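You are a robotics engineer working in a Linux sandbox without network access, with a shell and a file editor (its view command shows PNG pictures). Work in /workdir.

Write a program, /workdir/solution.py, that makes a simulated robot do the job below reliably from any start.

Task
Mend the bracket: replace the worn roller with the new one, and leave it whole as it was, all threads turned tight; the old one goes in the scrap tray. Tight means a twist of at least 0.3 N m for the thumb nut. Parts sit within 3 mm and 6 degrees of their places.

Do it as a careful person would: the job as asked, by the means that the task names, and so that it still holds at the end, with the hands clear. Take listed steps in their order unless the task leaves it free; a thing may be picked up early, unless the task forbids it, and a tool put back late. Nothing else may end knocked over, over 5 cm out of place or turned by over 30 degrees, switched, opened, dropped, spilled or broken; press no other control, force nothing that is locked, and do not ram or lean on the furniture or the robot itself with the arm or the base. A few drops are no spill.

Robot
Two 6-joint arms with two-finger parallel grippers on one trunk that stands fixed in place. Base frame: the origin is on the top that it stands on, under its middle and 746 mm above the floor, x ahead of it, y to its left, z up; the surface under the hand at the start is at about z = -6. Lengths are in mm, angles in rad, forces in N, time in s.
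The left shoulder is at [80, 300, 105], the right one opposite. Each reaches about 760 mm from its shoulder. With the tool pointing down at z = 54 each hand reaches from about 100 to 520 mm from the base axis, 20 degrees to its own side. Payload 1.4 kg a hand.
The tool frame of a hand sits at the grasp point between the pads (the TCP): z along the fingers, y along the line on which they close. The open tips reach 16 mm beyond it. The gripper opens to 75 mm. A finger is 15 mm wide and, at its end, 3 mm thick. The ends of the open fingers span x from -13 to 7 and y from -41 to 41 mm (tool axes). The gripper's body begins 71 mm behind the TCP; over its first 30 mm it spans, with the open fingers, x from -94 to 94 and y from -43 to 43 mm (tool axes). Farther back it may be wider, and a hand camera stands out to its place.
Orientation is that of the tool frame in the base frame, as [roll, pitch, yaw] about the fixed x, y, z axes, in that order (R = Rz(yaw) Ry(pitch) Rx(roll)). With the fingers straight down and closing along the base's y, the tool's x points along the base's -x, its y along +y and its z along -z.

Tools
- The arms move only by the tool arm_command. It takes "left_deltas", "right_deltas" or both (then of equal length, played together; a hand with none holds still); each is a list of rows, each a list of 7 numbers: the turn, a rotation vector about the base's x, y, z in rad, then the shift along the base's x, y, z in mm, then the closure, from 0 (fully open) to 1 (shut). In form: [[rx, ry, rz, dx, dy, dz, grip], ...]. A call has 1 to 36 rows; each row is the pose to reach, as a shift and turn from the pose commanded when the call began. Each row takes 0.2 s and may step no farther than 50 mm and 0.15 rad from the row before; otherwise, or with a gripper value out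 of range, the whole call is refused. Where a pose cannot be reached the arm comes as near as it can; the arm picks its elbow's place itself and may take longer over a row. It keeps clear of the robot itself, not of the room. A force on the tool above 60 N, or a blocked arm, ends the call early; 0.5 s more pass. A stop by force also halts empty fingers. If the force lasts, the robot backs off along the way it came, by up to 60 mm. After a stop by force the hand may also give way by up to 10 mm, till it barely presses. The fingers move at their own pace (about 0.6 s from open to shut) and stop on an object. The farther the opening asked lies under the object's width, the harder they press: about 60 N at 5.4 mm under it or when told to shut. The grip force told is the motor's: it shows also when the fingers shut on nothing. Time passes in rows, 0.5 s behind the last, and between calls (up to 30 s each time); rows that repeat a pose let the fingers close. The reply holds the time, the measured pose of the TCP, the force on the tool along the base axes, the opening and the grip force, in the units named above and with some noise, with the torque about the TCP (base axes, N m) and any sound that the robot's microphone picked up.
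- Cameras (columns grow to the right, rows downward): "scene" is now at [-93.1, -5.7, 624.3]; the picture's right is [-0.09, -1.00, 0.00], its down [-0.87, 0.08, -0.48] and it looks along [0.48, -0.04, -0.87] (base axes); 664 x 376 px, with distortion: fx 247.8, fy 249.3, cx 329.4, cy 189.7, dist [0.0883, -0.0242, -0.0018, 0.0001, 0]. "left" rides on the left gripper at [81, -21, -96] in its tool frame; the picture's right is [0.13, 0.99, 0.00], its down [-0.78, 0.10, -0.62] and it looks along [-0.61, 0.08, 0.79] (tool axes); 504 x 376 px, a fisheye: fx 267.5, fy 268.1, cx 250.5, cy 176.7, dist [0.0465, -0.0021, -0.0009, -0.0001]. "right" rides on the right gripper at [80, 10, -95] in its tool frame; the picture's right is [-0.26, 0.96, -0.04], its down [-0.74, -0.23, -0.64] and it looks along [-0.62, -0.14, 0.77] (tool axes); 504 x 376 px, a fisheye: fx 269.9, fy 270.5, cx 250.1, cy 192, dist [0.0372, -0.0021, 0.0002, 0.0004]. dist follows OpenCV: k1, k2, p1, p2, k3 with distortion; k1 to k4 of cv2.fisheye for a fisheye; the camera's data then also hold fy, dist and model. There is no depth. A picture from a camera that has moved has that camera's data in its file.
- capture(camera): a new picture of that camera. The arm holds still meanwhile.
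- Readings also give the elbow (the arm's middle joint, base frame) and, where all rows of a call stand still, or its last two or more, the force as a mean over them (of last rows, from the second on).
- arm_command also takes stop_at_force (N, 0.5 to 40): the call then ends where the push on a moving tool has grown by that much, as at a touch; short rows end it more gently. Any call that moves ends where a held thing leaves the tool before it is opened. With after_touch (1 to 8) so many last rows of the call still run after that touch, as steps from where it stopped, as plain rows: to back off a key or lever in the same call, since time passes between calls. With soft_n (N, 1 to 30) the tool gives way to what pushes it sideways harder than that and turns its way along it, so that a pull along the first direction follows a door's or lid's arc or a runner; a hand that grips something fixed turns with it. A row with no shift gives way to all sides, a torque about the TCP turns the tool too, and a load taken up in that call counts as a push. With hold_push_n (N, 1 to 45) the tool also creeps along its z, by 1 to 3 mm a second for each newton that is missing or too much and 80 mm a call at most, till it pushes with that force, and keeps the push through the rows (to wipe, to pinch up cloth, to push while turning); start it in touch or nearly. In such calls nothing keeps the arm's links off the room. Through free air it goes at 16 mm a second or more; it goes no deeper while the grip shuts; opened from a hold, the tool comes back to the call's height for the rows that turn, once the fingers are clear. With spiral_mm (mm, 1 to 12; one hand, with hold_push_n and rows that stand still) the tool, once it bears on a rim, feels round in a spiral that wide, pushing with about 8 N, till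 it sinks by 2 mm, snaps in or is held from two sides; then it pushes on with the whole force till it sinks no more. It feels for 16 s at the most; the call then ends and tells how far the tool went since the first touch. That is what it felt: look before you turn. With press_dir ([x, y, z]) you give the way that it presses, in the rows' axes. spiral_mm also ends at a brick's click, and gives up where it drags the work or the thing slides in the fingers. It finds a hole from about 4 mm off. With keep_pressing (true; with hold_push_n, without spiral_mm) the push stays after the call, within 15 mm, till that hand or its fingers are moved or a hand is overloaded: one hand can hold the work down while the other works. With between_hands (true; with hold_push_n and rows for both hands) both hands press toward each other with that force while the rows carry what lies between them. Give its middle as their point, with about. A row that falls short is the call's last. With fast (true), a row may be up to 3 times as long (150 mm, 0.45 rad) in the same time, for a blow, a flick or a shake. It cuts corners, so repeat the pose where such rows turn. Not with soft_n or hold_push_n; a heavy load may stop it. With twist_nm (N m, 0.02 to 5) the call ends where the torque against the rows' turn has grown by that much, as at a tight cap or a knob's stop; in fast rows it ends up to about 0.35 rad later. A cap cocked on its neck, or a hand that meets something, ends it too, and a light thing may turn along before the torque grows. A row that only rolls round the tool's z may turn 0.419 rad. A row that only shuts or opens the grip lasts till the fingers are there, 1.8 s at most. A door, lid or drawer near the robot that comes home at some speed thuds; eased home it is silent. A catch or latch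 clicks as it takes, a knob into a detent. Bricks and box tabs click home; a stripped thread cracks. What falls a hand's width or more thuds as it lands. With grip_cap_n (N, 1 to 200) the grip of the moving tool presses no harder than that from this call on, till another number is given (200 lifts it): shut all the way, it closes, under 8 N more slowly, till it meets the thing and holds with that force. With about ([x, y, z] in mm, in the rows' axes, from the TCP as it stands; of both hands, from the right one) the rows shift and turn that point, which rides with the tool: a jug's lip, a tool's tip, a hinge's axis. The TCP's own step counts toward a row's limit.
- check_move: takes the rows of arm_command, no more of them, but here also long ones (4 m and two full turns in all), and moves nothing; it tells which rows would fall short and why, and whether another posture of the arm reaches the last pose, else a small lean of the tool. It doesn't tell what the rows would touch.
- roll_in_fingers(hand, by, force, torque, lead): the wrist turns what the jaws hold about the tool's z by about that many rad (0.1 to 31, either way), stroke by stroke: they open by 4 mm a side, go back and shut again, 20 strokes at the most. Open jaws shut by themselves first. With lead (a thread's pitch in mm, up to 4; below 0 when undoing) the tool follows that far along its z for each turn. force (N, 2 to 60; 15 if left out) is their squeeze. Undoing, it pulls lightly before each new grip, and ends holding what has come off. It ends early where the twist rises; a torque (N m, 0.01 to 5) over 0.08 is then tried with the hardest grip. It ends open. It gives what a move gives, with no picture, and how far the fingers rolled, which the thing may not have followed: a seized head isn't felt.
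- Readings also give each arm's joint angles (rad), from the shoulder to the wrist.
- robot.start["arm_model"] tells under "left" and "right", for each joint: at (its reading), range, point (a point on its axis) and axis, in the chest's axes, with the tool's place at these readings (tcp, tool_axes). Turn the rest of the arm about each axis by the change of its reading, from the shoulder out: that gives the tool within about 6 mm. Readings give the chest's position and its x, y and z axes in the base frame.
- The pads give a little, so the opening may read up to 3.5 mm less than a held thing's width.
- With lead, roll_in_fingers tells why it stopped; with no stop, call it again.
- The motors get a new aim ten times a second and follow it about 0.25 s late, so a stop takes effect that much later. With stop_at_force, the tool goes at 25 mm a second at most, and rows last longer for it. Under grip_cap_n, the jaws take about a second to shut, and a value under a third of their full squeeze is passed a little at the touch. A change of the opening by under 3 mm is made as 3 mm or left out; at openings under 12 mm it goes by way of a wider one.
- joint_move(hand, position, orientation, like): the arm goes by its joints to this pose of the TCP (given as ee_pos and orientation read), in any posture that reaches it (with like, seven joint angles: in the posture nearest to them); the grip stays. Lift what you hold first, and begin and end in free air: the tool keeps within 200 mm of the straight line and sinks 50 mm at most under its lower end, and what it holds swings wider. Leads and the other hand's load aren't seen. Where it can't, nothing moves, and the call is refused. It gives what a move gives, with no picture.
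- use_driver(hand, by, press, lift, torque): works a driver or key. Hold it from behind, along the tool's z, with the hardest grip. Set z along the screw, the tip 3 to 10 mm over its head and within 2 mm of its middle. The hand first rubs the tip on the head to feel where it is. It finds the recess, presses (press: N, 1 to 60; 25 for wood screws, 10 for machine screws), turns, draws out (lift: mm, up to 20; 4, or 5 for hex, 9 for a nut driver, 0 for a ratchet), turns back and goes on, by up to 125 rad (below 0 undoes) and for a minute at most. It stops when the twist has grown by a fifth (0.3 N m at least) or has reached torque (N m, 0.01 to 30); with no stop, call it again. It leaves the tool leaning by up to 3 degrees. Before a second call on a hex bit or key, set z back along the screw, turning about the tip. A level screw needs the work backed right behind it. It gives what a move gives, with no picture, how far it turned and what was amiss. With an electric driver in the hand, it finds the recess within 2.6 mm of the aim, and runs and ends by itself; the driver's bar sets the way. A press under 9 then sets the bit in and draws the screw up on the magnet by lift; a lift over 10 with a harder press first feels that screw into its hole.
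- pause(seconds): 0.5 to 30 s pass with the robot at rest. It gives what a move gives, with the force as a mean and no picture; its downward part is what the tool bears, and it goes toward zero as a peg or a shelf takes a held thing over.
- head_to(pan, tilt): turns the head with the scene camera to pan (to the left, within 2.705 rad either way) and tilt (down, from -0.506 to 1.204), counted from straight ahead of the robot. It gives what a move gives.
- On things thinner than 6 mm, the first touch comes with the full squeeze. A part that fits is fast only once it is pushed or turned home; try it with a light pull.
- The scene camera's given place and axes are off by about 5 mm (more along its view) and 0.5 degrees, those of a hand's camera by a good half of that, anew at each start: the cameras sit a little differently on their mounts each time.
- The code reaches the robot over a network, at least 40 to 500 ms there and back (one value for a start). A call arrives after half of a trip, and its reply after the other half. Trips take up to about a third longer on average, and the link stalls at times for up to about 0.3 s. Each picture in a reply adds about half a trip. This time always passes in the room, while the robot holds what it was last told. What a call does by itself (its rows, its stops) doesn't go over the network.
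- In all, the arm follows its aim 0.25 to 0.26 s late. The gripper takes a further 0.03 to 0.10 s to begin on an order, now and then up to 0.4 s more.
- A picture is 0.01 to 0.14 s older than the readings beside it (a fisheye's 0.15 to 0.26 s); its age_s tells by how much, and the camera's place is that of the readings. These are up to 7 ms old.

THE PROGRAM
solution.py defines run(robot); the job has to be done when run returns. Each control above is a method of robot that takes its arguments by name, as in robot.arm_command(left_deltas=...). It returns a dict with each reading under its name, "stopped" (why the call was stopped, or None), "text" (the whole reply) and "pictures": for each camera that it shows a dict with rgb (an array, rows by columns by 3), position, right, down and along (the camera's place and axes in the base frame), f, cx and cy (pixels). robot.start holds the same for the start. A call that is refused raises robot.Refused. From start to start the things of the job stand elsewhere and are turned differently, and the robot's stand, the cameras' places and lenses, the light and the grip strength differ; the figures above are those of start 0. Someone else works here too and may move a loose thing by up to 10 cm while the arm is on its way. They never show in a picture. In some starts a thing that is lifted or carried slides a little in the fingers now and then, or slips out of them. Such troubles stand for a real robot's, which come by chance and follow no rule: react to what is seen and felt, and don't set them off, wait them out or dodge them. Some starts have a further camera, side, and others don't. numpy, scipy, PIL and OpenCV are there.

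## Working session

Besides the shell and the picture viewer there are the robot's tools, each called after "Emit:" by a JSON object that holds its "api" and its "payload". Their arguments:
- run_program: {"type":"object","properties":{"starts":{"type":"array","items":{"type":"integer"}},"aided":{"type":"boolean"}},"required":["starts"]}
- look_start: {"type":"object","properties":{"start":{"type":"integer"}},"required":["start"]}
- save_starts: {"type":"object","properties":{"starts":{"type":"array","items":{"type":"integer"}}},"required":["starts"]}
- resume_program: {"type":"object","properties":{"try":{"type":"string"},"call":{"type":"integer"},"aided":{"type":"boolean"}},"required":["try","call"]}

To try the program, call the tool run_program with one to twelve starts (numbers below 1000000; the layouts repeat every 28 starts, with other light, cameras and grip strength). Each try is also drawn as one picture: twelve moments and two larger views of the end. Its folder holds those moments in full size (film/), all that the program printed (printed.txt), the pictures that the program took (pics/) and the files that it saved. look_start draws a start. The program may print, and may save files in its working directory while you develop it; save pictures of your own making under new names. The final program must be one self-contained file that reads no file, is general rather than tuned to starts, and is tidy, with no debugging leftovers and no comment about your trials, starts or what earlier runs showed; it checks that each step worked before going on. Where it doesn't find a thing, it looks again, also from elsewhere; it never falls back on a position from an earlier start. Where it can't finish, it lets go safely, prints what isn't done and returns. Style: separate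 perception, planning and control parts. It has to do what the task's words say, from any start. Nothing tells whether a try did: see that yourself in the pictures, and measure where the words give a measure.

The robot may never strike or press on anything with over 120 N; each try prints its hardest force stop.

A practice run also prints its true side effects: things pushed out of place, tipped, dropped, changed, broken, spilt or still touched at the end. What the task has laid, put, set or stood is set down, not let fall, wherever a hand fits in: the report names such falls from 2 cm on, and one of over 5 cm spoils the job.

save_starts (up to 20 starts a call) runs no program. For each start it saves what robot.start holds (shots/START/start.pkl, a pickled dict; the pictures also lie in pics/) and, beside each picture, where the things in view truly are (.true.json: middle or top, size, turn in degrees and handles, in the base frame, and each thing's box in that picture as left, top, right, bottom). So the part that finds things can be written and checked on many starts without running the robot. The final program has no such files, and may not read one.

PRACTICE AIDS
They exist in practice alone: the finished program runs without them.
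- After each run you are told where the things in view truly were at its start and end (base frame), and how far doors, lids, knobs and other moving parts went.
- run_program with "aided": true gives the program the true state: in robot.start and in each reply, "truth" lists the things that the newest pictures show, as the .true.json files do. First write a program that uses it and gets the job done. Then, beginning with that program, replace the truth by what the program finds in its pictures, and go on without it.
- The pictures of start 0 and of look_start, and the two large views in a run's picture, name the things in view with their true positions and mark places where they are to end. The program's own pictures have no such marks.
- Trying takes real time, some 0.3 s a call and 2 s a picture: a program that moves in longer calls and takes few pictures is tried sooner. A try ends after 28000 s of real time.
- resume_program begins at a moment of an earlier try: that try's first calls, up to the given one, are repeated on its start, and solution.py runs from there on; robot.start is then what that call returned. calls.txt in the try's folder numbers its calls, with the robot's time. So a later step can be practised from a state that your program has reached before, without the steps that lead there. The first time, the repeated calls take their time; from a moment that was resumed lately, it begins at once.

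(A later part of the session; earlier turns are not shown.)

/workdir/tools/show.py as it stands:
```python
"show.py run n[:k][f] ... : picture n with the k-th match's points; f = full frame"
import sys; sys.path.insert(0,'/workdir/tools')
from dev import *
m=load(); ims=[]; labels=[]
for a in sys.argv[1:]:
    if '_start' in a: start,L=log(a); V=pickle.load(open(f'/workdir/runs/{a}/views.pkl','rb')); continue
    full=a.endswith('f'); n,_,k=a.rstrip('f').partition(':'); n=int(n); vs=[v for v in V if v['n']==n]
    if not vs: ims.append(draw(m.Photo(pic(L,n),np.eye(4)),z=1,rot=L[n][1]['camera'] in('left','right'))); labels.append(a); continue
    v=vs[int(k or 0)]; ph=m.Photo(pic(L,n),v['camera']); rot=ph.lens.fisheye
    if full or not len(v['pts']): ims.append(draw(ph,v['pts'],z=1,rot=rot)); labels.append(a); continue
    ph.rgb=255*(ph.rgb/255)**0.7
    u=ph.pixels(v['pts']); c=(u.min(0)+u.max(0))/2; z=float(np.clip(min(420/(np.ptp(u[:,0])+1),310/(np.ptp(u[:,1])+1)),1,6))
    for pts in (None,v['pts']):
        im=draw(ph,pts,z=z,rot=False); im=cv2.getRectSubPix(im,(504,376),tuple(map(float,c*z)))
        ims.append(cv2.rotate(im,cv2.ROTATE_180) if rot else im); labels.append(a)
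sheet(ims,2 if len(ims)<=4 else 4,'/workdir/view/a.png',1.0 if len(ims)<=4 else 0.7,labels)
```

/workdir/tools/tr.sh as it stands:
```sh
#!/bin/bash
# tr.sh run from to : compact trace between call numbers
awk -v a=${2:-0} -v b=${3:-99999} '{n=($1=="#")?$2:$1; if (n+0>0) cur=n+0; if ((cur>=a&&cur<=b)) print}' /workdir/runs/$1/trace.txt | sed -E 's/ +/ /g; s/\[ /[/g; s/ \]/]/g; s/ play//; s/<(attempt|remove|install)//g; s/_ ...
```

```bash
cd /workdir; python tools/show.py 023_start60 377 380 382 392 >/dev/null 2>&1; ls runs/023_start60 | head -40; cat src/c_parts.py
```

```text
calls.txt
film
film.png
log.pkl
pics
printed.txt
solution.py
state-1.pkl
state0.pkl
state1.pkl
state10.pkl
state11.pkl
state12.pkl
state13.pkl
state2.pkl
state3.pkl
state4.pkl
state5.pkl
state6.pkl
state7.pkl
state8.pkl
state9.pkl
trace.txt
views.pkl
def bore(radius, height, tint, x=0.0):
    return [hole(radius, end, tint, (x, 0)) for end in (0, height)]


class Kind:
    """A sort of part: its solids from its underside up, where the fingertips go and how hard they squeeze.

    It is looked for by the colour of one solid, its cue. Its falls are the rolls and pitches at which it
    may come to rest other than level and upright. A soft part may be squashed by no more than its give.
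    """

    def __init__(self, solids, colour, grip_height, squeeze, grip_x=0.0, holes=(0.0,),
                 cue=0, falls=((np.pi / 2, 0),), give=np.inf):
        body = solids[0]
        self.solids, self.colour, self.squeeze = solids, colour, squeeze
        self.holes, self.cue, self.falls, self.give = holes, solids[cue], falls, give
        self.grip_point = np.array([grip_x, 0.0, grip_height])
        self.is_round = not body.core.any()
        self.middle, self.width, self.body_top = body.middle, body.width, body.profile[-1, 1]
        rims = [solid.outline(1000 * UP)[0] for solid in solids]
        self.body_hull, self.hull = rims[0], np.vstack(rims)
        self.height = self.hull[:, 2].max()
        self.mounted = [body.tinted(colour) if cue == 0 else body]  # how it looks on the bracket, its holes filled
        self.mounted += [solid for solid in solids[1:] if solid.radius > 7 or solid.at[0] not in holes]

    def shows(self, colour):
        return max(np.dot(colour, self.colour), np.dot(colour, self.solids[0].tint)) > 0.2

    def span(self, grasp):
        """Its size between the fingers of a tool at this pose in its frame."""
        return self.width if abs(grasp[2, 1]) < 0.7 else self.body_top

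    def pinched(self, grasp, size):
        """A tool's pose in the part's frame once the fingers have squared and centred it."""
        across, point = grasp[:3, 1], np.r_[self.grip_point[:2], self.middle[2]] * size
        axis = across * ([1, 1, 0] if self.is_round else np.abs(across) == np.abs(across).max())
        axis /= norm(axis)
        grasp = turned(grasp, np.cross(across, axis) / np.sinc(np.arccos(min(across @ axis, 1)) / np.pi), point)
        grasp = pose_of(axis * (axis @ (point - grasp[:3, 3]))) @ grasp
        return flat_pose(0, 0, np.pi / 2 - bearing(axis)) @ grasp if self.is_round else grasp

    def resting(self, pose, size, level=0.0):
        """The pose, raised or lowered till the part touches a level."""
        return raised(pose, level - apply(pose, self.hull * size)[:, 2].min())


# The bracket's frame lies on the table under the middle of the plate; the idler sits on the post at -x.
POST_X, PIN_X, PULLEY_X = 95.0, -58.0, -15.9
PLATE_TOP, SHANK_TOP, PIN_TOP, POST_TOP = 15.45, 67.2, 86.3, 109.0
THREAD_PITCH, THREAD_LENGTH = 1.25, 6.3

POSTS = [Solid(drum(*section), None, (x, 0)) for x in (-POST_X, POST_X)
         for section in ((11, PLATE_TOP, 24), (6, 24, SHANK_TOP), (4, SHANK_TOP, POST_TOP))]
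PLATE = [Solid([(0, PLATE_TOP)], EITHER, core=(149.9, 59.9)),
         Solid([(0, PLATE_TOP)], EITHER, (0, -41.9), core=(50.2, 8.2)),
         Solid(drum(1, 0, PLATE_TOP - 0.5), None, core=(149, 59), gap=50),
         *(hole(3.4, PLATE_TOP, LIGHT, (x, y)) for x in (-138.4, 138.4) for y in (-42, 42)), *POSTS]

ROLLER = Kind([Solid(drum(27.75, 0, 24.2, 2), BLUE), *bore(21.2, 24.2, BLUE)], BLUE, 14.0, 25)
WORN_ROLLER = Kind([Solid(drum(27.75, 0, 24.2, 2), EITHER), *bore(21.2, 24.2, DARK)], DRAB, 14.0, 25)
RING = Kind([Solid(drum(14.65, 0, 8.1), YELLOW, gap=2), *bore(6.3, 8.1, LIGHT)], YELLOW, 3.0, 40)
SPACER = Kind([Solid(drum(11.05, 0, 12.1), EITHER, gap=2), *bore(6.25, 12.1, LIGHT)], LIGHT, 5.0, 20)
BUSH = Kind([Solid(drum(11.45, 0, 8.8), DARK_GREEN, gap=2), *bore(4.4, 8.8, LIGHT)], GREEN, 3.5, 15, give=3.5)
NUT = Kind([Solid(drum(14.55, 5.8, 20, 1), RED, gap=2), *bore(3.9, 20, RED), Solid(drum(9, 0, 5.8), None)],
           RED, 9.5, 20, falls=((np.pi / 2, 0), (np.pi, 0)))
BRACE = Kind([Solid(drum(11.2, 0, 10), DARK, core=(100.7, 3.5)), Solid(drum(12, 10, 18.1), None, (POST_X, 0)),
              *bore(4.5, 10, LIGHT, -POST_X), *bore(4.5, 18.1, LIGHT, POST_X),
              Solid([(2.8, 17)], LIGHT, (PIN_X, 0), gap=1.2)], DARK, 2.5, 50, holes=(-POST_X, POST_X),
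             falls=((0, 0), (np.pi / 2, 0), (-np.pi / 2, 0), (np.pi, 0)))
IDLER = Kind([Solid(drum(7.3, 0, 8), YELLOW, (-57.5, 0), core=(44.5, 5.55)), *bore(3.55, 8, YELLOW, PIN_X),
              *bore(4.5, 8, YELLOW, -POST_X), Solid(drum(21, 8.9, 31.4), EITHER, (PULLEY_X, 0)),
              Solid(drum(6.05, 31.4, 32.6), DARK, (PULLEY_X, 0), gap=2)], LIGHT, 3.3, 50, -70.0, (-POST_X, PIN_X),
             cue=-2, falls=((0, 0), (0.9, -0.1), (-0.9, -0.1), (np.pi / 2, -0.1), (-np.pi / 2, -0.1), (np.pi, -0.3)))

TRAY_FLOOR, TRAY_HEIGHT = 4.0, 27.0
TRAY = [Solid(drum(2, 0, TRAY_FLOOR - 0.5), None, core=(66, 56), gap=50)]
TRAY += [Solid(drum(3, 0, TRAY_HEIGHT), None, at, core, gap=50) for side in (1, -1)
         for at, core in (((0, 55 * side), (65, 0)), ((65 * side, 0), (0, 55)))]

# What sits on a post from the bottom up, each with the height of its underside.
SEATS = {ROLLER: 23.8, WORN_ROLLER: 23.8, RING: 48.4, SPACER: 56.5, BRACE: 69.0, IDLER: 79.0, BUSH: 87.1, NUT: 96.0}
```

View /workdir/view/a.png

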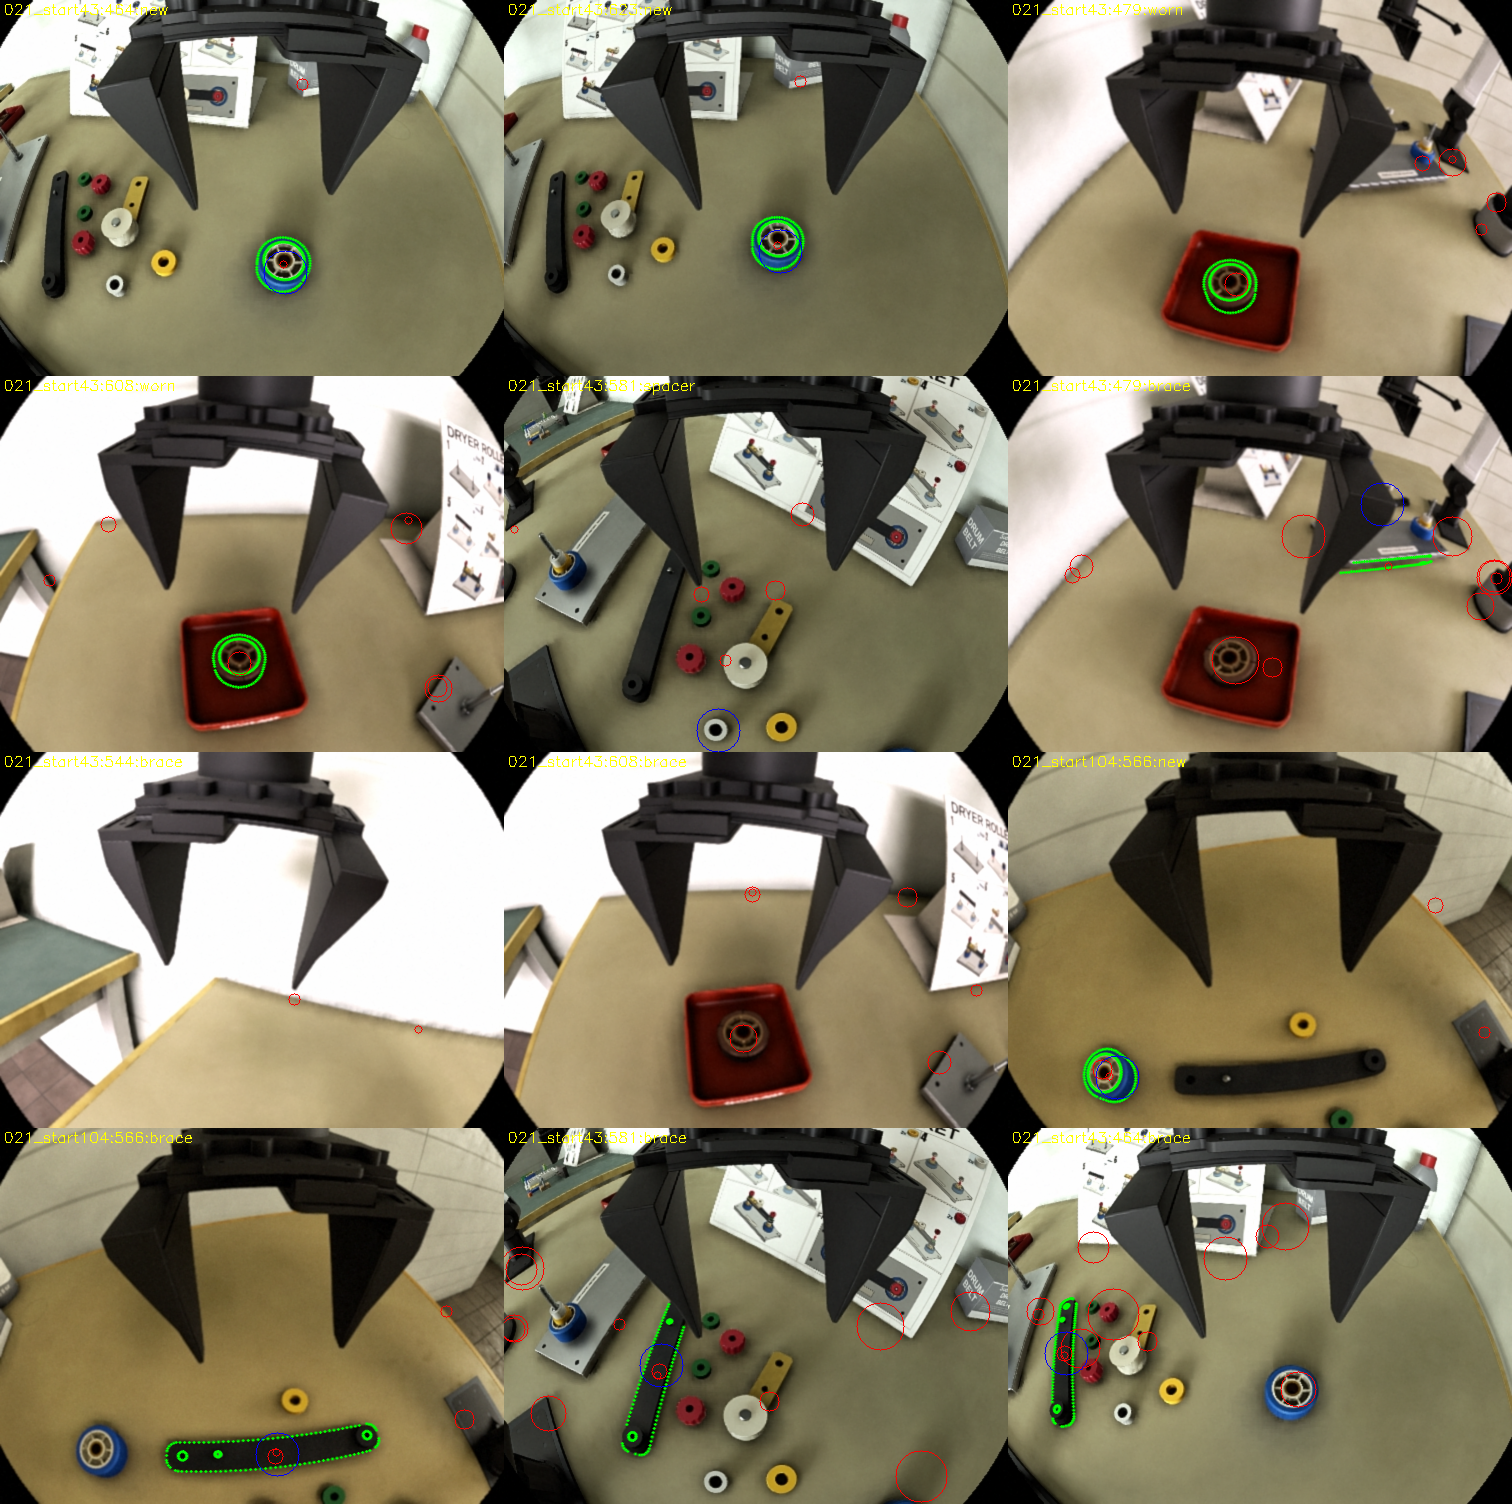

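```bash
cd /workdir; cat runs/023_start60/printed.txt | tail -30 | cut -c1-300;  W=200 tools/tr.sh 023_start60 545 590 | grep -v 'fit<fits' | cut -c1-130
```

```text
w 1 (right hand): the force on the tool passed its limit at 60 N (the readings are from after the stop); the commanded pose 
While trying to fit the retaining ring: the retaining ring doesn't snap on
While trying to fit the retaining ring: the retaining ring doesn't snap on
While trying to fit the retaining ring: the retaining ring doesn't snap on
While trying to fit the retaining ring: the retaining ring doesn't snap on
While trying to fit the retaining ring: the retaining ring doesn't snap on
While trying to fit the retaining ring: the retaining ring doesn't snap on
While trying to fit the retaining ring: the retaining ring doesn't snap on
While trying to fit the retaining ring: the retaining ring doesn't snap on
Not done: fit the retaining ring; fit the spacer; fit the axle brace; fit the idler arm; fit the bush; fit the bush; fit the thumb nut; fit the thumb nut; take the hands clear
['== step 13 take the hands clear call 800 t 1127.7 size 0.951']
real 1792 cpu 34
 545 [press_on_ring<build_up] r tips [-94.1 -1.3 50.7] F [-0.2, 1.6, 33.6] Tz -0.04 g 0.1 o 17.4
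 546 [press_on_ring<build_up] r tips [-93.9 -1.3 50.4] F [-0.8, 1.9, 35.5] Tz 0.01 g 0.2 o 17.4
 547 [press_on_ring<build_up] r tips [-94.2 -1.5 49.9] F [-0.4, 0.5, 38.3] Tz 0.0 g 0.1 o 17.4
 548 [press_on_ring<build_up] r tips [-94.1 -1.4 49.7] F [-0.2, 1.3, 42.8] Tz -0.01 g 0.1 o 17.4
 549 [press_on_ring<build_up] r tips [-94.3 -1.4 49.4] F [-0.7, 2.0, 44.3] Tz -0.04 g 0.1 o 17.4
 550 [press_on_ring<build_up] r tips [-94.2 -1.5 49.3] F [-1.3, 1.5, 45.9] Tz 0.01 g 0.0 o 17.4
 551 [ease_off<press_on_ring] r tips [-96.6 1.1 57.8] F [-0.9, -0.3, 3.9] Tz -0.01 g 0.0 o 17.4
 552 [move<press_on_ring] r tips [-94.9 -0.4 63.6] F [-0.6, -0.5, -0.7] Tz 0.02 g 0.1 o 17.4
 553 [open<press_on_ring] r tips [-94.9 0.1 64.] F [-0.3, -0.4, -0.7] Tz 0.04 g 0.0 o 41.4
While trying to fit the retaining ring: the retaining ring doesn't snap on
 554 [move<travel<_dropping] r tips [-94.5 0.6 135.] F [-0.4, -1.3, -0.5] Tz -0.02 g 0.1 o 41.4
 555 [travel<_dropping<hover] r tips [-95.1 0.9 116.7] F [0.8, 0.5, -0.5] Tz -0.02 g 0.0 o 44.4
 556 match [bracket] n=544 q=0.98 [0.4 0. -0. 0. 0.1 -0.4]
 557 [move<reach_down_to<put_on_post] r tips [-94.8 0.1 117.3] F [-1.6, -1.0, -0.8] Tz 0.03 g 0.0 o 44.4
 558 [move<reach_down_to<put_on_post] r tips [-95.5 0.6 53.1] F [0.3, 0.4, 0.3] Tz 0.01 g 0.0 o 44.4
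 559 [settle<grip<put_on_post] r tips [-95.1 -0.2 51.6] F [-0.1, -0.2, -0.1] Tz 0.03 g 0.1 o 44.4
 560 [shut<grip<put_on_post] r tips [-94.9 -1. 50.6] F [-0.2, -1.1, 0.6] Tz -0.02 g 38.6 o 25.2
 561 [move<push_to<slide_down] r tips [-94.6 -0.7 50.6] F [1.4, 0.2, 1.6] Tz 0.0 g 39.0 o 25.2 part [-94.8 0.2 48.4]
 562 [push_to<slide_down<put_on_post] r tips [-94.7 -0.7 50.2] F [0.8, 1.1, 4.8] Tz 0.0 g 38.6 o 25.2 part [-95. 0.2 48.1]
 563 [move<slide_down<put_on_post] r tips [-95.1 -0.9 50.4] F [-1.1, -0.4, 1.9] Tz -0.01 g 38.5 o 25.2 part [-95.4 0. 48.2]
 564 [open<let_go<release] r tips [-95. -0.4 50.] F [-0.5, 0.5, 0.2] Tz -0.03 g 0.1 o 41.2
 565 [move<press_on_ring] r tips [-94.3 -1.3 63.3] F [-0.3, -0.2, -0.2] Tz 0.01 g 0.1 o 41.2
 566 [open<press_on_ring] r tips [-95.1 -1.1 64.6] F [-0.2, -0.1, -0.7] Tz -0.01 g 0.0 o 17.5
 567 [settle<press_on_ring] r tips [-94.8 -0.4 65.4] F [-0.9, -0.4, 0.3] Tz -0.02 g 0.1 o 17.5
 568 [move<press_on_ring] r tips [-95.6 1.4 57.8] F [1.0, 0.6, 5.8] Tz -0.04 g 0.1 o 17.5
 569 [press_on_ring<build_up] r tips [-95.2 1.4 57.6] F [-0.4, -1.0, 4.2] Tz 0.0 g 0.0 o 17.5
 570 [press_on_ring<build_up] r tips [-95.8 1.2 57.3] F [0.3, -1.4, 7.2] Tz 0.01 g 0.0 o 17.5
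 571 [press_on_ring<build_up] r tips [-95. 1.3 57.] F [1.3, 2.1, 10.1] Tz -0.01 g 0.1 o 17.5
 572 [press_on_ring<build_up] r tips [-94.6 1.4 56.7] F [-0.5, 1.0, 12.7] Tz -0.01 g 0.1 o 17.5
 573 [press_on_ring<build_up] r tips [-94.8 1.1 56.5] F [0.1, 1.9, 17.7] Tz -0.01 g 0.0 o 17.5
 574 [press_on_ring<build_up] r tips [-94.8 1.4 56.] F [-1.0, 1.1, 19.8] Tz -0.01 g 0.0 o 17.5
 575 [press_on_ring<build_up] r tips [-95.2 1.1 55.7] F [-0.4, 0.5, 19.3] Tz -0.02 g 0.0 o 17.5
 576 [press_on_ring<build_up] r tips [-95.1 1. 55.5] F [-0.7, 0.7, 24.6] Tz 0.01 g 0.1 o 17.5
 577 [press_on_ring<build_up] r tips [-94.6 -0.5 54.3] F [0.3, 0.5, 27.2] Tz 0.0 g 0.0 o 17.5
 578 [press_on_ring<build_up] r tips [-93.9 -0.9 52.8] F [0.5, 2.4, 29.3] Tz -0.03 g 0.0 o 17.5
 579 [press_on_ring<build_up] r tips [-93.9 -1.2 50.9] F [0.0, 1.1, 30.6] Tz -0.03 g 0.1 o 17.5
 580 [press_on_ring<build_up] r tips [-93.9 -1.2 50.7] F [-1.2, 0.3, 32.0] Tz 0.03 g 0.1 o 17.5
 581 [press_on_ring<build_up] r tips [-94.2 -1.3 50.4] F [0.0, 1.5, 35.8] Tz -0.03 g 0.1 o 17.5
 582 [press_on_ring<build_up] r tips [-94.2 -1.4 50.1] F [-0.7, 0.4, 37.2] Tz 0.0 g 0.0 o 17.5
 583 [press_on_ring<build_up] r tips [-94.2 -1.3 49.9] F [-0.3, 1.9, 42.3] Tz 0.03 g 0.1 o 17.5
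 584 [press_on_ring<build_up] r tips [-94.3 -1.2 49.5] F [-0.6, 2.7, 46.3] Tz 0.01 g 0.1 o 17.5
 585 [press_on_ring<build_up] r tips [-94.2 -1.1 49.] F [-0.5, 3.6, 49.2] Tz -0.02 g 0.0 o 17.5
 586 [ease_off<press_on_ring] r tips [-96.8 1.1 57.7] F [0.6, -0.2, 5.3] Tz -0.04 g 0.0 o 17.5
 587 [move<press_on_ring] r tips [-94.3 -0.7 62.6] F [-0.1, -0.3, -0.2] Tz 0.0 g 0.0 o 17.5
 588 [open<press_on_ring] r tips [-94.1 -0.5 63.1] F [1.0, -0.1, -0.4] Tz 0.01 g 0.1 o 41.5
While trying to fit the retaining ring: the retaining ring doesn't snap on
 589 [move<travel<_dropping] r tips [-95.8 -0.9 133.8] F [-0.7, -1.9, -1.8] Tz 0.0 g 0.1 o 41.5
 590 [travel<_dropping<hover] r tips [-95.2 0.3 117.2] F [-0.5, 0.8, 0.2] Tz 0.02 g 0.0 o 41.5
```

```bash
cd /workdir; cat tools/show.py; cat tools/zoom.py; ls runs/023_start60/pics | head -5; grep -l "DROP.*ring" runs/*/trace.txt; grep -H "ring slipped" runs/*/trace.txt | cut -c1-140; grep -c "heard: snap" runs/02[0-3]*/trace.txt | tr '\n' ' '; cat shots/0/pics/*scene.true.json | head -60
```

```text
"show.py run n[:k][f] ... : picture n with the k-th match's points; f = full frame"
import sys; sys.path.insert(0,'/workdir/tools')
from dev import *
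m=load(); ims=[]; labels=[]
for a in sys.argv[1:]:
    if '_start' in a: start,L=log(a); V=pickle.load(open(f'/workdir/runs/{a}/views.pkl','rb')); continue
    full=a.endswith('f'); n,_,k=a.rstrip('f').partition(':'); n=int(n); vs=[v for v in V if v['n']==n]
    if not vs: ims.append(draw(m.Photo(pic(L,n),np.eye(4)),z=1,rot=L[n][1]['camera'] in('left','right'))); labels.append(a); continue
    v=vs[int(k or 0)]; ph=m.Photo(pic(L,n),v['camera']); rot=ph.lens.fisheye
    if full or not len(v['pts']): ims.append(draw(ph,v['pts'],z=1,rot=rot)); labels.append(a); continue
    ph.rgb=255*(ph.rgb/255)**0.7
    u=ph.pixels(v['pts']); c=(u.min(0)+u.max(0))/2; z=float(np.clip(min(420/(np.ptp(u[:,0])+1),310/(np.ptp(u[:,1])+1)),1,6))
    for pts in (None,v['pts']):
        im=draw(ph,pts,z=z,rot=False); im=cv2.getRectSubPix(im,(504,376),tuple(map(float,c*z)))
        ims.append(cv2.rotate(im,cv2.ROTATE_180) if rot else im); labels.append(a)
sheet(ims,2 if len(ims)<=4 else 4,'/workdir/view/a.png',1.0 if len(ims)<=4 else 0.7,labels)
import sys; sys.path.insert(0,'/workdir/tools')
from dev import *
M=load()
def rectified(pic,camera,point,half,px=300):
    """pinhole view centred on a world point, half width in mm, world z up"""
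    ph=M.Photo(pic,camera); z=point-camera[:3,3]; z/=np.linalg.norm(z); x=np.cross(z,[0,0,1]); x/=np.linalg.norm(x); y=np.cross(z,x)
    g=np.linspace(-half,half,px); P=point+g[None,:,None]*x+g[:,None,None]*y
    im=cv2.remap(pic['rgb'],ph.pixels(P).astype(np.float32),None,cv2.INTER_CUBIC)[:,:,::-1].copy()
    d=np.linalg.norm(point-camera[:3,3])
    def to(Q):
        q=Q-camera[:3,3]; return (np.stack([q@x,q@y],-1)/(q@z)[...,None]*d/half+1)*(px-1)/2
    return im,to
def gam(im,g=0.6): return (255*(im/255.)**g).astype(np.uint8)
if __name__=='__main__':
    V=pickle.load(open('/workdir/runs/007_start19/views.pkl','rb')); ims=[];lab=[]
    def B(i,x,z,h): v=V[i]; ims.append(gam(rectified(v['pic'],v['camera'],M.apply(v['bracket'],np.array([x,0,z])*v['size']),h)[0],.7)); lab.append(f"{i} {v['tag']} {h}")
    def H(i,h,dz=0): v=V[i]; ims.append(gam(rectified(v['pic'],v['camera'],M.tips_of(v['tool'])+[0,0,5+dz],h)[0],.6)); lab.append(f"{i} {v['tag']} {h}")
    B(72,-95,62,45);B(72,-95,100,15);B(72,-95,55,20);B(32,-75,88,35);B(34,95,92,25);B(52,-95,58,32);B(62,-95,50,32);B(42,-95,66,25)
    H(6,22);H(14,22);H(49,22);H(59,22);H(69,35);H(7,22,-35);B(5,-95,103,25)
    sheet(ims,5,'/workdir/view/s.png',1,lab)
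000_left.json
000_left.png
000_right.json
000_right.png
000_scene.json
runs/023_start59/trace.txt
runs/023_start60/trace.txt
runs/023_start67/trace.txt
runs/022_start163/trace.txt:While trying to take off the retaining ring: the retaining ring slipped out of the fingers
runs/022_start44/trace.txt:While trying to fit the retaining ring: the retaining ring slipped out of the fingers
runs/023_start59/trace.txt:While trying to take off the retaining ring: the retaining ring slipped out of the fingers
runs/023_start60/trace.txt:While trying to take off the retaining ring: the retaining ring slipped out of the fingers
runs/023_start67/trace.txt:While trying to fit the retaining ring: the retaining ring slipped out of the fingers
runs/020_start104/trace.txt:1 runs/020_start105/trace.txt:1 runs/020_start32/trace.txt:1 runs/020_start33/trace.txt:1 runs/020_start34/trace.txt:1 runs/020_start35/trace.txt:1 runs/020_start36/trace.txt:1 runs/020_start38/trace.txt:1 runs/020_start39/trace.txt:1 runs/020_start40/trace.txt:1 runs/020_start43/trace.txt:0 runs/020_start98/trace.txt:1 runs/021_start104/trace.txt:0 runs/021_start36/trace.txt:1 runs/021_start39/trace.txt:0 runs/021_start43/trace.txt:0 runs/022_start112/trace.txt:1 runs/022_start113/trace.txt:1 runs/022_start115/trace.txt:1 runs/022_start130/trace.txt:1 runs/022_start133/trace.txt:1 runs/022_start163/trace.txt:1 runs/022_start44/trace.txt:1 runs/022_start45/trace.txt:1 runs/022_start47/trace.txt:1 runs/022_start52/trace.txt:1 runs/022_start53/trace.txt:1 runs/022_start54/trace.txt:1 runs/023_start161/trace.txt:0 runs/023_start57/trace.txt:0 runs/023_start59/trace.txt:0 runs/023_start60/trace.txt:0 runs/023_start61/trace.txt:0 runs/023_start62/trace.txt:0 runs/023_start63/trace.txt:0 runs/023_start64/trace.txt:0 runs/023_start66/trace.txt:0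 runs/023_start67/trace.txt:1 runs/023_start68/trace.txt:0 runs/023_start72/trace.txt:1 {"time_s": 0.0, "things": [{"name": "bracket plate", "centre": [299.0, -125.0, 46.0], "size": [285.0, 114.0, 104.0], "yaw": -73.0, "tilt": 0, "foot_top_z": [-6.0, 97.0], "box": [306, 143, 413, 205]}, {"name": "new roller", "centre": [335.0, -348.0, 5.0], "size": [53.0, 53.0, 23.0], "yaw": 165.0, "tilt": 0, "foot_top_z": [-6.0, 16.0], "box": [421, 146, 442, 165]}, {"name": "roller", "centre": [325.0, -212.0, 28.0], "size": [53.0, 53.0, 23.0], "yaw": -73.0, "tilt": 0, "foot_top_z": [16.0, 39.0], "box": [379, 152, 398, 167]}, {"name": "axle brace", "centre": [299.0, -125.0, 68.0], "size": [212.0, 28.0, 17.0], "yaw": -73.0, "tilt": 0, "foot_top_z": [59.0, 77.0], "box": [324, 144, 398, 177]}, {"name": "idler arm", "centre": [285.0, -78.0, 85.0], "size": [108.0, 40.0, 32.0], "yaw": -73.0, "tilt": 0, "foot_top_z": [69.0, 101.0], "box": [325, 147, 366, 173]}, {"name": "damping bush", "centre": [273.0, -39.0, 81.0], "size": [22.0, 22.0, 9.0], "yaw": -73.0, "tilt": 0, "foot_top_z": [76.0, 85.0], "box": [326, 167, 335, 171]}, {"name": "damping bush", "centre": [325.0, -212.0, 81.0], "size": [22.0, 22.0, 9.0], "yaw": -73.0, "tilt": 0, "foot_top_z": [77.0, 85.0], "box": [388, 144, 397, 150]}, {"name": "retaining ring", "centre": [273.0, -39.0, 44.0], "size": [28.0, 28.0, 8.0], "yaw": -73.0, "tilt": 0, "foot_top_z": [40.0, 47.0], "box": [326, 174, 336, 179]}, {"name": "retaining ring", "centre": [325.0, -212.0, 44.0], "size": [28.0, 28.0, 8.0], "yaw": -73.0, "tilt": 0, "foot_top_z": [40.0, 47.0], "box": [386, 154, 394, 159]}, {"name": "thumb nut", "centre": [273.0, -39.0, 95.0], "size": [29.0, 29.0, 19.0], "yaw": 109.0, "tilt": 0, "foot_top_z": [85.0, 104.0], "box": [325, 156, 336, 168]}, {"name":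 "thumb nut", "centre": [325.0, -212.0, 95.0], "size": [29.0, 29.0, 19.0], "yaw": -145.0, "tilt": 0, "foot_top_z": [86.0, 105.0], "box": [388, 136, 400, 147]}, {"name": "worn roller", "centre": [273.0, -39.0, 28.0], "size": [53.0, 53.0, 23.0], "yaw": -73.0, "tilt": 0, "foot_top_z": [16.0, 39.0], "box": [321, 170, 340, 187]}, {"name": "scrap", "top": [465.0, 181.0, -2.0], "size": [101.0, 118.0], "yaw": -81.0}, {"name": "scrap tray", "centre": [465.0, 181.0, 7.0], "size": [107.0, 123.0, 27.0], "yaw": -81.0, "tilt": 0, "foot_top_z": [-6.0, 21.0], "box": [235, 114, 275, 154]}, {"name": "leaflet", "centre": [590.0, -337.0, 127.0], "size": [423.0, 194.0, 267.0], "yaw": -95.0, "tilt": 0, "foot_top_z": [-6.0, 261.0], "box": [346, -5, 519, 120]}]}
```

```bash
cd /workdir; n59=$(grep -n "spot retaining ring True" runs/023_start59/trace.txt | awk '{print $2}' | sed -n 3p); n67=$(grep "spot retaining ring True" runs/023_start67/trace.txt | awk '{print $1}' | tr '\n' ' '); echo $n59 / $n67; grep "spot retaining ring True" runs/022_start45/trace.txt; python tools/show.py 023_start60 382 505 556 023_start59 $n59 2>&1 | tail -3
```

```text
479 / 541 627 630 642 645 647
 366 spot retaining ring True [ 252.4 -234.2   -0.8]
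 455 spot retaining ring True [ 252.7 -234.7   -1.5]
 458 spot retaining ring True [ 253.7 -234.8   -1.3]
```

View /workdir/view/a.png

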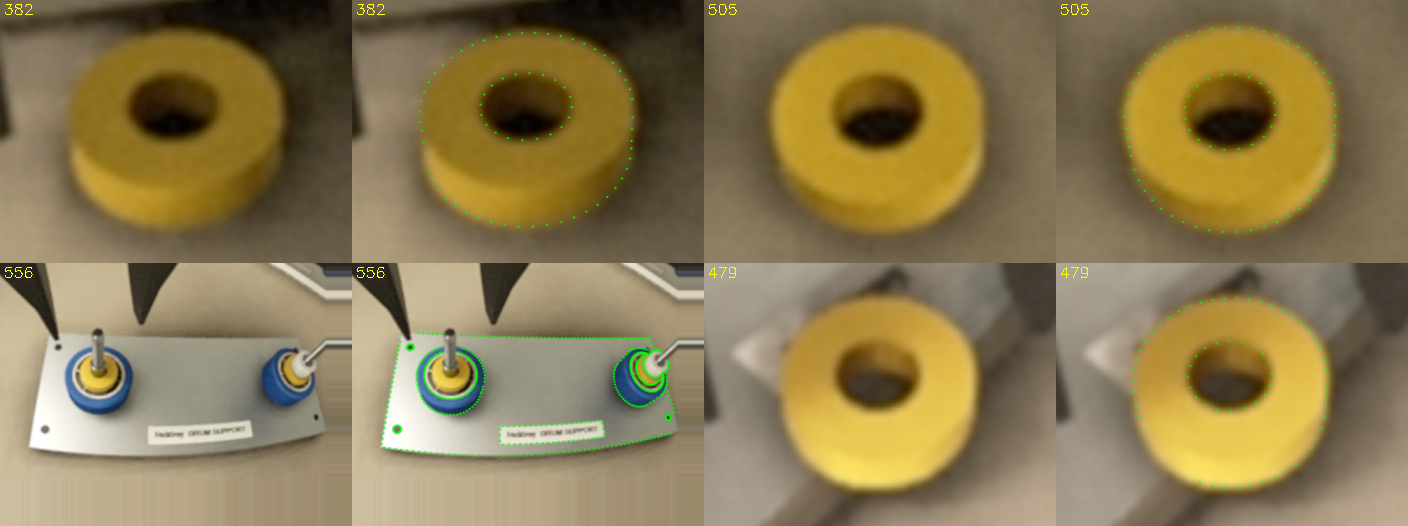

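```bash
cd /workdir; python tools/show.py 023_start60 377f 380f 382f 393f 2>&1 | tail -3; cat > solution.py <<'E'
def run(robot):
    for cam in ("right","scene"):
        r=robot.capture(camera=cam)
        for t in r["truth"] if isinstance(r["truth"],list) else r["truth"]["things"]:
            if "ring" in t["name"]: print(t)
E
```

```text
(no output)
```

View /workdir/view/a.png

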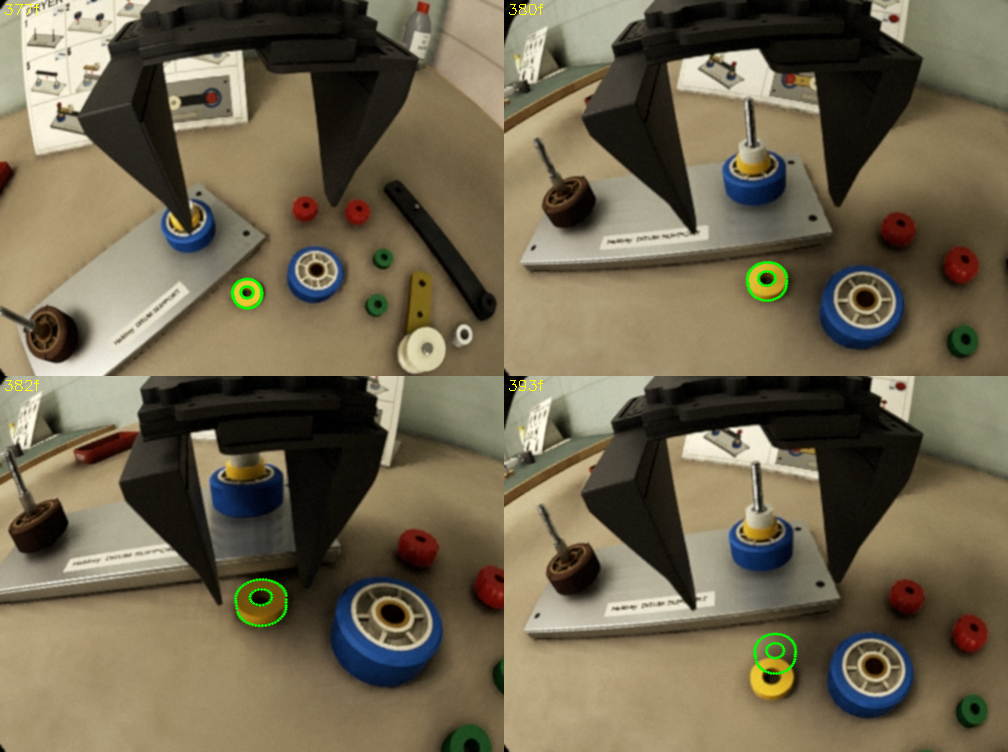

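Emit:
{"api": "resume_program", "payload": {"try": "023_start60", "call": 416, "aided": true}}

```text
start 60: the program ran to its end; ended at 690 s after 2 calls; force stops 1, the hardest at 60 N; side effects: none; picture: runs/024_start60/film.png
truly, at the start (base frame, mm): bracket plate middle [274.0, -145.0, 51.0], turned -50.0 degrees; new roller middle [273.0, -332.0, 10.0], turned 176.0 degrees; roller middle [332.0, -214.0, 33.0], turned -50.0 degrees; axle brace middle [274.0, -145.0, 73.0], turned -50.0 degrees; idler arm middle [242.0, -107.0, 90.0], turned -50.0 degrees; damping bush middle [332.0, -214.0, 86.0], turned -50.0 degrees; retaining ring middle [216.0, -75.0, 49.0], turned -50.0 degrees; retaining ring middle [332.0, -214.0, 49.0], turned -50.0 degrees; thumb nut middle [216.0, -75.0, 99.0], turned -50.0 degrees; thumb nut middle [332.0, -214.0, 100.0], turned -50.0 degrees; worn roller middle [216.0, -75.0, 33.0], turned -50.0 degrees; scrap top [452.0, 222.0, 3.0], turned -96.0 degrees; scrap tray middle [452.0, 222.0, 13.0], turned -96.0 degrees; leaflet middle [634.0, -85.0, 128.0], turned -90.0 degrees
truly, at the end (base frame, mm):
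```

```bash
cd /workdir; cat runs/024_start60/printed.txt; cat > solution.py <<'E'
def run(robot):
    print(robot.start.keys()); print(robot.start.get("truth"))
    r=robot.arm_command(right_deltas=[[0,0,0,0,0,20,0],[0,0,0,0,0,40,0]])
    print(r.get("truth"))
    for cam in ("right","scene"):
        r=robot.capture(camera=cam)
        print(r.get("truth"))
E
cat src/b_shapes.py
```

```text
# ======================================================================================
# Perception: the shapes of the things, at their nominal size
# ======================================================================================

# The way in which the colour changes from just outside an outline to just inside it.
RED, GREEN, DARK_GREEN, BLUE = (1, -0.6, -0.4), (-0.7, 1, -0.3), (-0.95, 0.75, -0.35), (-0.8, -0.2, 1)
YELLOW, LIGHT, DARK, DRAB = (0.55, 0.45, -1), (0.45, 0.55, 0.7), (-0.58, -0.58, -0.58), (-1.3, 0.2, -0.3)
EITHER = (0, 0, 0)


class Solid:
    """An upright profile of (radius, height) pairs, swept round a point or a core rectangle.

    With a single pair it is a flat mark, which at height 0 is on the underside. Without a tint it
    only hides what lies behind it.
    """

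    def __init__(self, profile, tint, at=(0, 0), core=(0, 0), gap=3.0):
        self.profile, self.tint = np.array(profile, float), tint
        self.at, self.core = np.array(at, float), np.array(core, float)
        self.is_mark = len(profile) == 1
        self.radius, self.middle = self.profile[:, 0].max(), np.r_[self.at, self.profile[:, 1].mean()]
        self.width = 2 * (self.radius + self.core[1])
        steps = max(3, round(self.radius * np.pi / 2 / gap)) if self.radius > 0 else 0
        angles = (np.arange(4 * steps) + 0.5) * np.pi / 2 / max(steps, 1)
        normals = [(np.cos(a), np.sin(a)) for a in angles]
        corners = [np.sign(n) for n in normals]
        for axis, order in ((0, 1), (1, -1)):
            count = round(self.core[axis] / gap * 1.2)
            for side in (1, -1):
                corners += [((2 * k + 1) / count - 1, side)[::order] for k in range(count)]
                normals += [(0, side)[::order]] * count
        self.corners = np.array(corners)
        self.normals = np.c_[normals, np.zeros(len(normals))]

    def outline(self, eye):
        """Edge points with their tangents and outward ways, and which of them the eye sees."""
        out = self.normals
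        foot = np.c_[self.corners * self.core + self.at, np.zeros(len(out))]
        rise = np.diff(self.profile, axis=0)
        faces = np.vstack([[0, -1], rise[:, ::-1] * [1, -1] / norm(rise, axis=1)[:, None], [0, 1]])
        pieces = []
        for (radius, height), below, above in zip(self.profile, faces, faces[1:]):
            points = foot + radius * out + height * UP
            sight = np.c_[((eye - points) * out).sum(1), eye[2] - points[:, 2]]
            seen = (sight[:, 1] > 0) == (height > 0) if self.is_mark else (sight @ below) * (sight @ above) < 0
            slant = (1, 0) if self.is_mark else below + above
            pieces.append((points, np.cross(UP, out), slant[0] * out + slant[1] * UP, seen))
        if not self.core.any():
            toward = eye[:2] - self.at
            for (radius, height), (wider, higher) in zip(self.profile, rise):
                cosine = (radius + wider * (eye[2] - height) / higher) / max(norm(toward), 1e-6)
                share = np.array([[0.2], [0.5], [0.8]])
                for side in (1, -1):
                    way = along(bearing(toward) + side * np.arccos(np.clip(cosine, -1, 1)))
                    slope = way * wider + UP * higher
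                    points = np.r_[self.at, height] + way * radius + share * slope
                    pieces.append((points, np.tile(slope / higher, (3, 1)), np.tile(way, (3, 1)),
                                   np.full(3, abs(cosine) < 0.9 and higher > 4)))
        return [np.concatenate(column) for column in zip(*pieces)]

    def hides(self, eye, points, margin):
        """Which of the points lie behind this solid."""
        sight = eye - points
        climb = np.where(np.abs(sight[:, 2]) < 1e-6, 1e-6, sight[:, 2])
        ends = np.sort(np.clip((self.profile[[0, -1], 1:] - points[:, 2]) / climb, 0.003, 1), axis=0)
        shares = ends[0] + np.linspace(0, 1, 9)[:, None] * (ends[1] - ends[0])
        off = points[:, :2] + shares[..., None] * sight[:, :2] - self.at
        distance = norm(np.maximum(np.abs(off) - self.core, 0), axis=2).min(0)
        return (distance < self.radius + margin) & (ends[1] > ends[0])

    def distance(self, points):
        aside = norm(np.maximum(np.abs(points[..., :2] - self.at) - self.core, 0), axis=-1) - self.radius
        above = np.maximum(points[..., 2] - self.profile[-1, 1], self.profile[0, 1] - points[..., 2])
        return np.hypot(np.maximum(aside, 0), np.maximum(above, 0))

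    def tinted(self, tint):
        twin = copy.copy(self)
        twin.tint = None if self.tint is None else tint
        return twin


def gap_to(model, size, points):
    """How far each point is from the nearest solid of a model, a list of (solids, world pose) pairs."""
    gap = np.full(points.shape[:-1], 1000.0)
    for solids, pose in model:
        local = apply(inv(pose), points) / size
        for solid in solids:
            if not solid.is_mark:
                gap = np.minimum(gap, solid.distance(local) * size)
    return gap


def drum(radius, low, high, bevel=0.0):
    if not bevel:
        return [(radius, low), (radius, high)]
    return [(radius - bevel, low), (radius, low + bevel), (radius, high - bevel), (radius - bevel, high)]


def hole(radius, height, tint, at=(0, 0)):
    return Solid([(radius, height)], -np.array(tint), at, gap=1.8)
```

Emit:
{"api": "resume_program", "payload": {"try": "023_start60", "call": 416, "aided": true}}

```text
start 60: the program ran to its end; ended at 691 s after 3 calls; force stops 0; side effects: none; picture: runs/025_start60/film.png
truly, at the start (base frame, mm): bracket plate middle [274.0, -145.0, 51.0], turned -50.0 degrees; new roller middle [273.0, -332.0, 10.0], turned 176.0 degrees; roller middle [332.0, -214.0, 33.0], turned -50.0 degrees; axle brace middle [274.0, -145.0, 73.0], turned -50.0 degrees; idler arm middle [242.0, -107.0, 90.0], turned -50.0 degrees; damping bush middle [332.0, -214.0, 86.0], turned -50.0 degrees; retaining ring middle [216.0, -75.0, 49.0], turned -50.0 degrees; retaining ring middle [332.0, -214.0, 49.0], turned -50.0 degrees; thumb nut middle [216.0, -75.0, 99.0], turned -50.0 degrees; thumb nut middle [332.0, -214.0, 100.0], turned -50.0 degrees; worn roller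 middle [216.0, -75.0, 33.0], turned -50.0 degrees; scrap top [452.0, 222.0, 3.0], turned -96.0 degrees; scrap tray middle [452.0, 222.0, 13.0], turned -96.0 degrees; leaflet middle [634.0, -85.0, 128.0], turned -90.0 degrees
truly, at the end (base frame, mm): 
dict_keys(['stopped', 'text', 'time', 'left_ee_pos', 'left_orientation', 'left_ft_force', 'left_torque', 'left_opening', 'left_grip_force', 'left_joint angles', 'left_elbow', 'right_ee_pos', 'right_orientation', 'right_ft_force', 'right_torque', 'right_opening', 'right_grip_force', 'right_joint angles', 'right_elbow', 'chest position', 'chest axes', 'head pan, tilt', 'stops so far', 'taken', 'truth', 'pictures', 'arm_model'])
[]
[]
[]
[]
```

View /workdir/runs/025_start60/film.png

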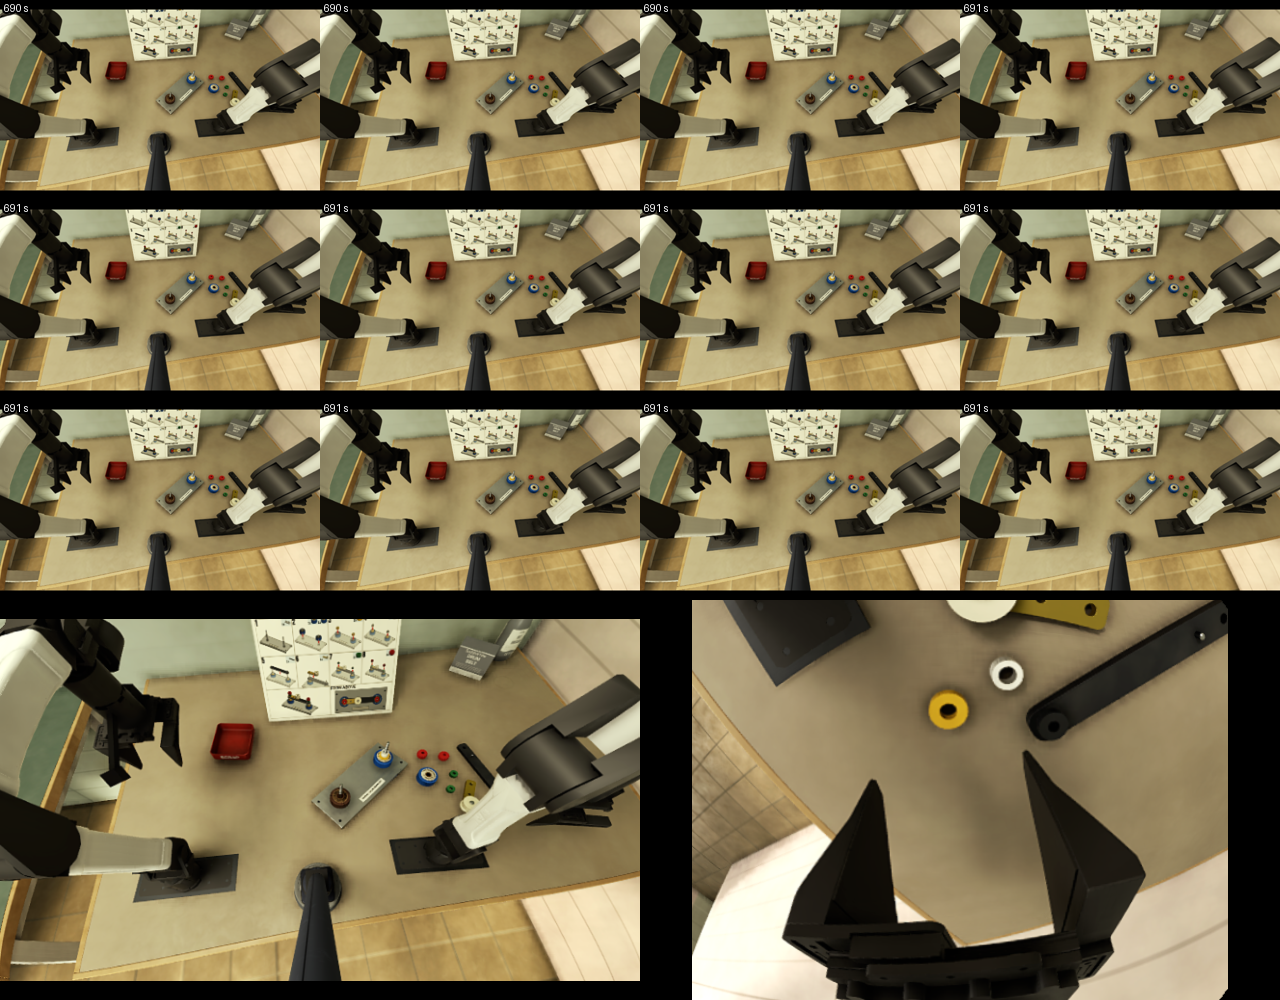

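```bash
cd /workdir; ls runs/025_start60 runs/025_start60/pics runs/025_start60/film; tail -5 runs/025_start60/calls.txt | cut -c1-200; cat tools/truth.py | head -20
```

```text
runs/025_start60:
calls.txt
film
film.png
pics
printed.txt
solution.py

runs/025_start60/film:
00_690s.png
01_690s.png
02_690s.png
03_691s.png
04_691s.png
05_691s.png
06_691s.png
07_691s.png
08_691s.png
09_691s.png
10_691s.png
11_691s.png

runs/025_start60/pics:
463_right.json
463_right.png
465_right.json
465_right.png
466_scene.json
466_scene.png
415 690.1 s arm_command
416 690.1 s capture
417 691.1 s arm_command
418 691.2 s capture
419 691.3 s capture
import json,glob,numpy as np
def things(i):
    T={}
    for f in glob.glob(f'/workdir/shots/{i}/pics/*.true.json'):
        for t in json.load(open(f))['things']: T[t['name']]=t
    return T
```

```bash
cd /workdir; cat > solution.py <<'E'
def run(robot):
    for t in robot.start.get("truth"):
        if "ring" in t["name"] or "roller" in t["name"]: print(t)
    r=robot.capture(camera="right")
    print([t for t in r.get("truth") if "ring" in t["name"]])
E
cat src/a_geometry.py; grep -n "FINGER\b\|def hand_pieces" -A14 src/e_calib.py | head -60
```

```text
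"""Replaces the worn roller of a dryer roller bracket.

Lengths are in mm and angles in rad. The world frame lies close to the robot's base frame, with the
table top at z = 0. Poses are 4 x 4 matrices.
"""
import contextlib
import copy
import functools
import itertools
import re

import cv2
import numpy as np
from scipy import ndimage
from scipy.spatial.distance import cdist
from scipy.spatial.transform import Rotation

# ======================================================================================
# Geometry
# ======================================================================================

UP = np.array([0.0, 0.0, 1.0])
norm = np.linalg.norm
inv = np.linalg.inv


class Trouble(Exception):
    """A step has not worked."""


def score_of(option):
    return option[0]


def wrap(angle):
    return (angle + np.pi) % (2 * np.pi) - np.pi


def bearing(vector):
    return np.arctan2(vector[1], vector[0])


def along(angle):
    return np.array([np.cos(angle), np.sin(angle), 0.0])


def rotation(vector):
    return cv2.Rodrigues(np.asarray(vector, float))[0]


def pose_of(shift=(0, 0, 0), turn=(0, 0, 0)):
    pose = np.eye(4)
    pose[:3, :3], pose[:3, 3] = rotation(turn), shift
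    return pose


def flat_pose(x, y, yaw=0.0, z=0.0):
    return pose_of((x, y, z), (0, 0, yaw))


def nudge(six):
    return pose_of(six[:3], six[3:])


def six_of(pose):
    return np.r_[pose[:3, 3], Rotation.from_matrix(pose[:3, :3]).as_rotvec()]


def apply(pose, points):
    return np.asarray(points, float) @ pose[:3, :3].T + pose[:3, 3]


def raised(pose, height):
    return pose_of(UP * height) @ pose


def turned(pose, turn, pivot):
    return pose_of(pivot, turn) @ pose_of(-pivot) @ pose


def turn_between(start, end):
    return Rotation.from_matrix(end[:3, :3] @ start[:3, :3].T).as_rotvec()


def yaw_of(pose):
    return bearing(pose[:3, 0])


def is_upright(pose):
    return pose[2, 2] > 0.9


def levelled(pose):
    return flat_pose(*pose[:2, 3], yaw_of(pose), pose[2, 3])


def is_near(pose, other, distance):
    return norm((pose - other)[:3, 3]) < distance and norm(turn_between(pose, other)) < 0.3


def jacobian(function, x, step=1e-5):
    here = function(x)
    return np.stack([(function(x + step * e) - here) / step for e in np.eye(len(x))], -1)


def spread(*sigmas):
    return np.diag(np.square(np.array(sigmas, float)))
```

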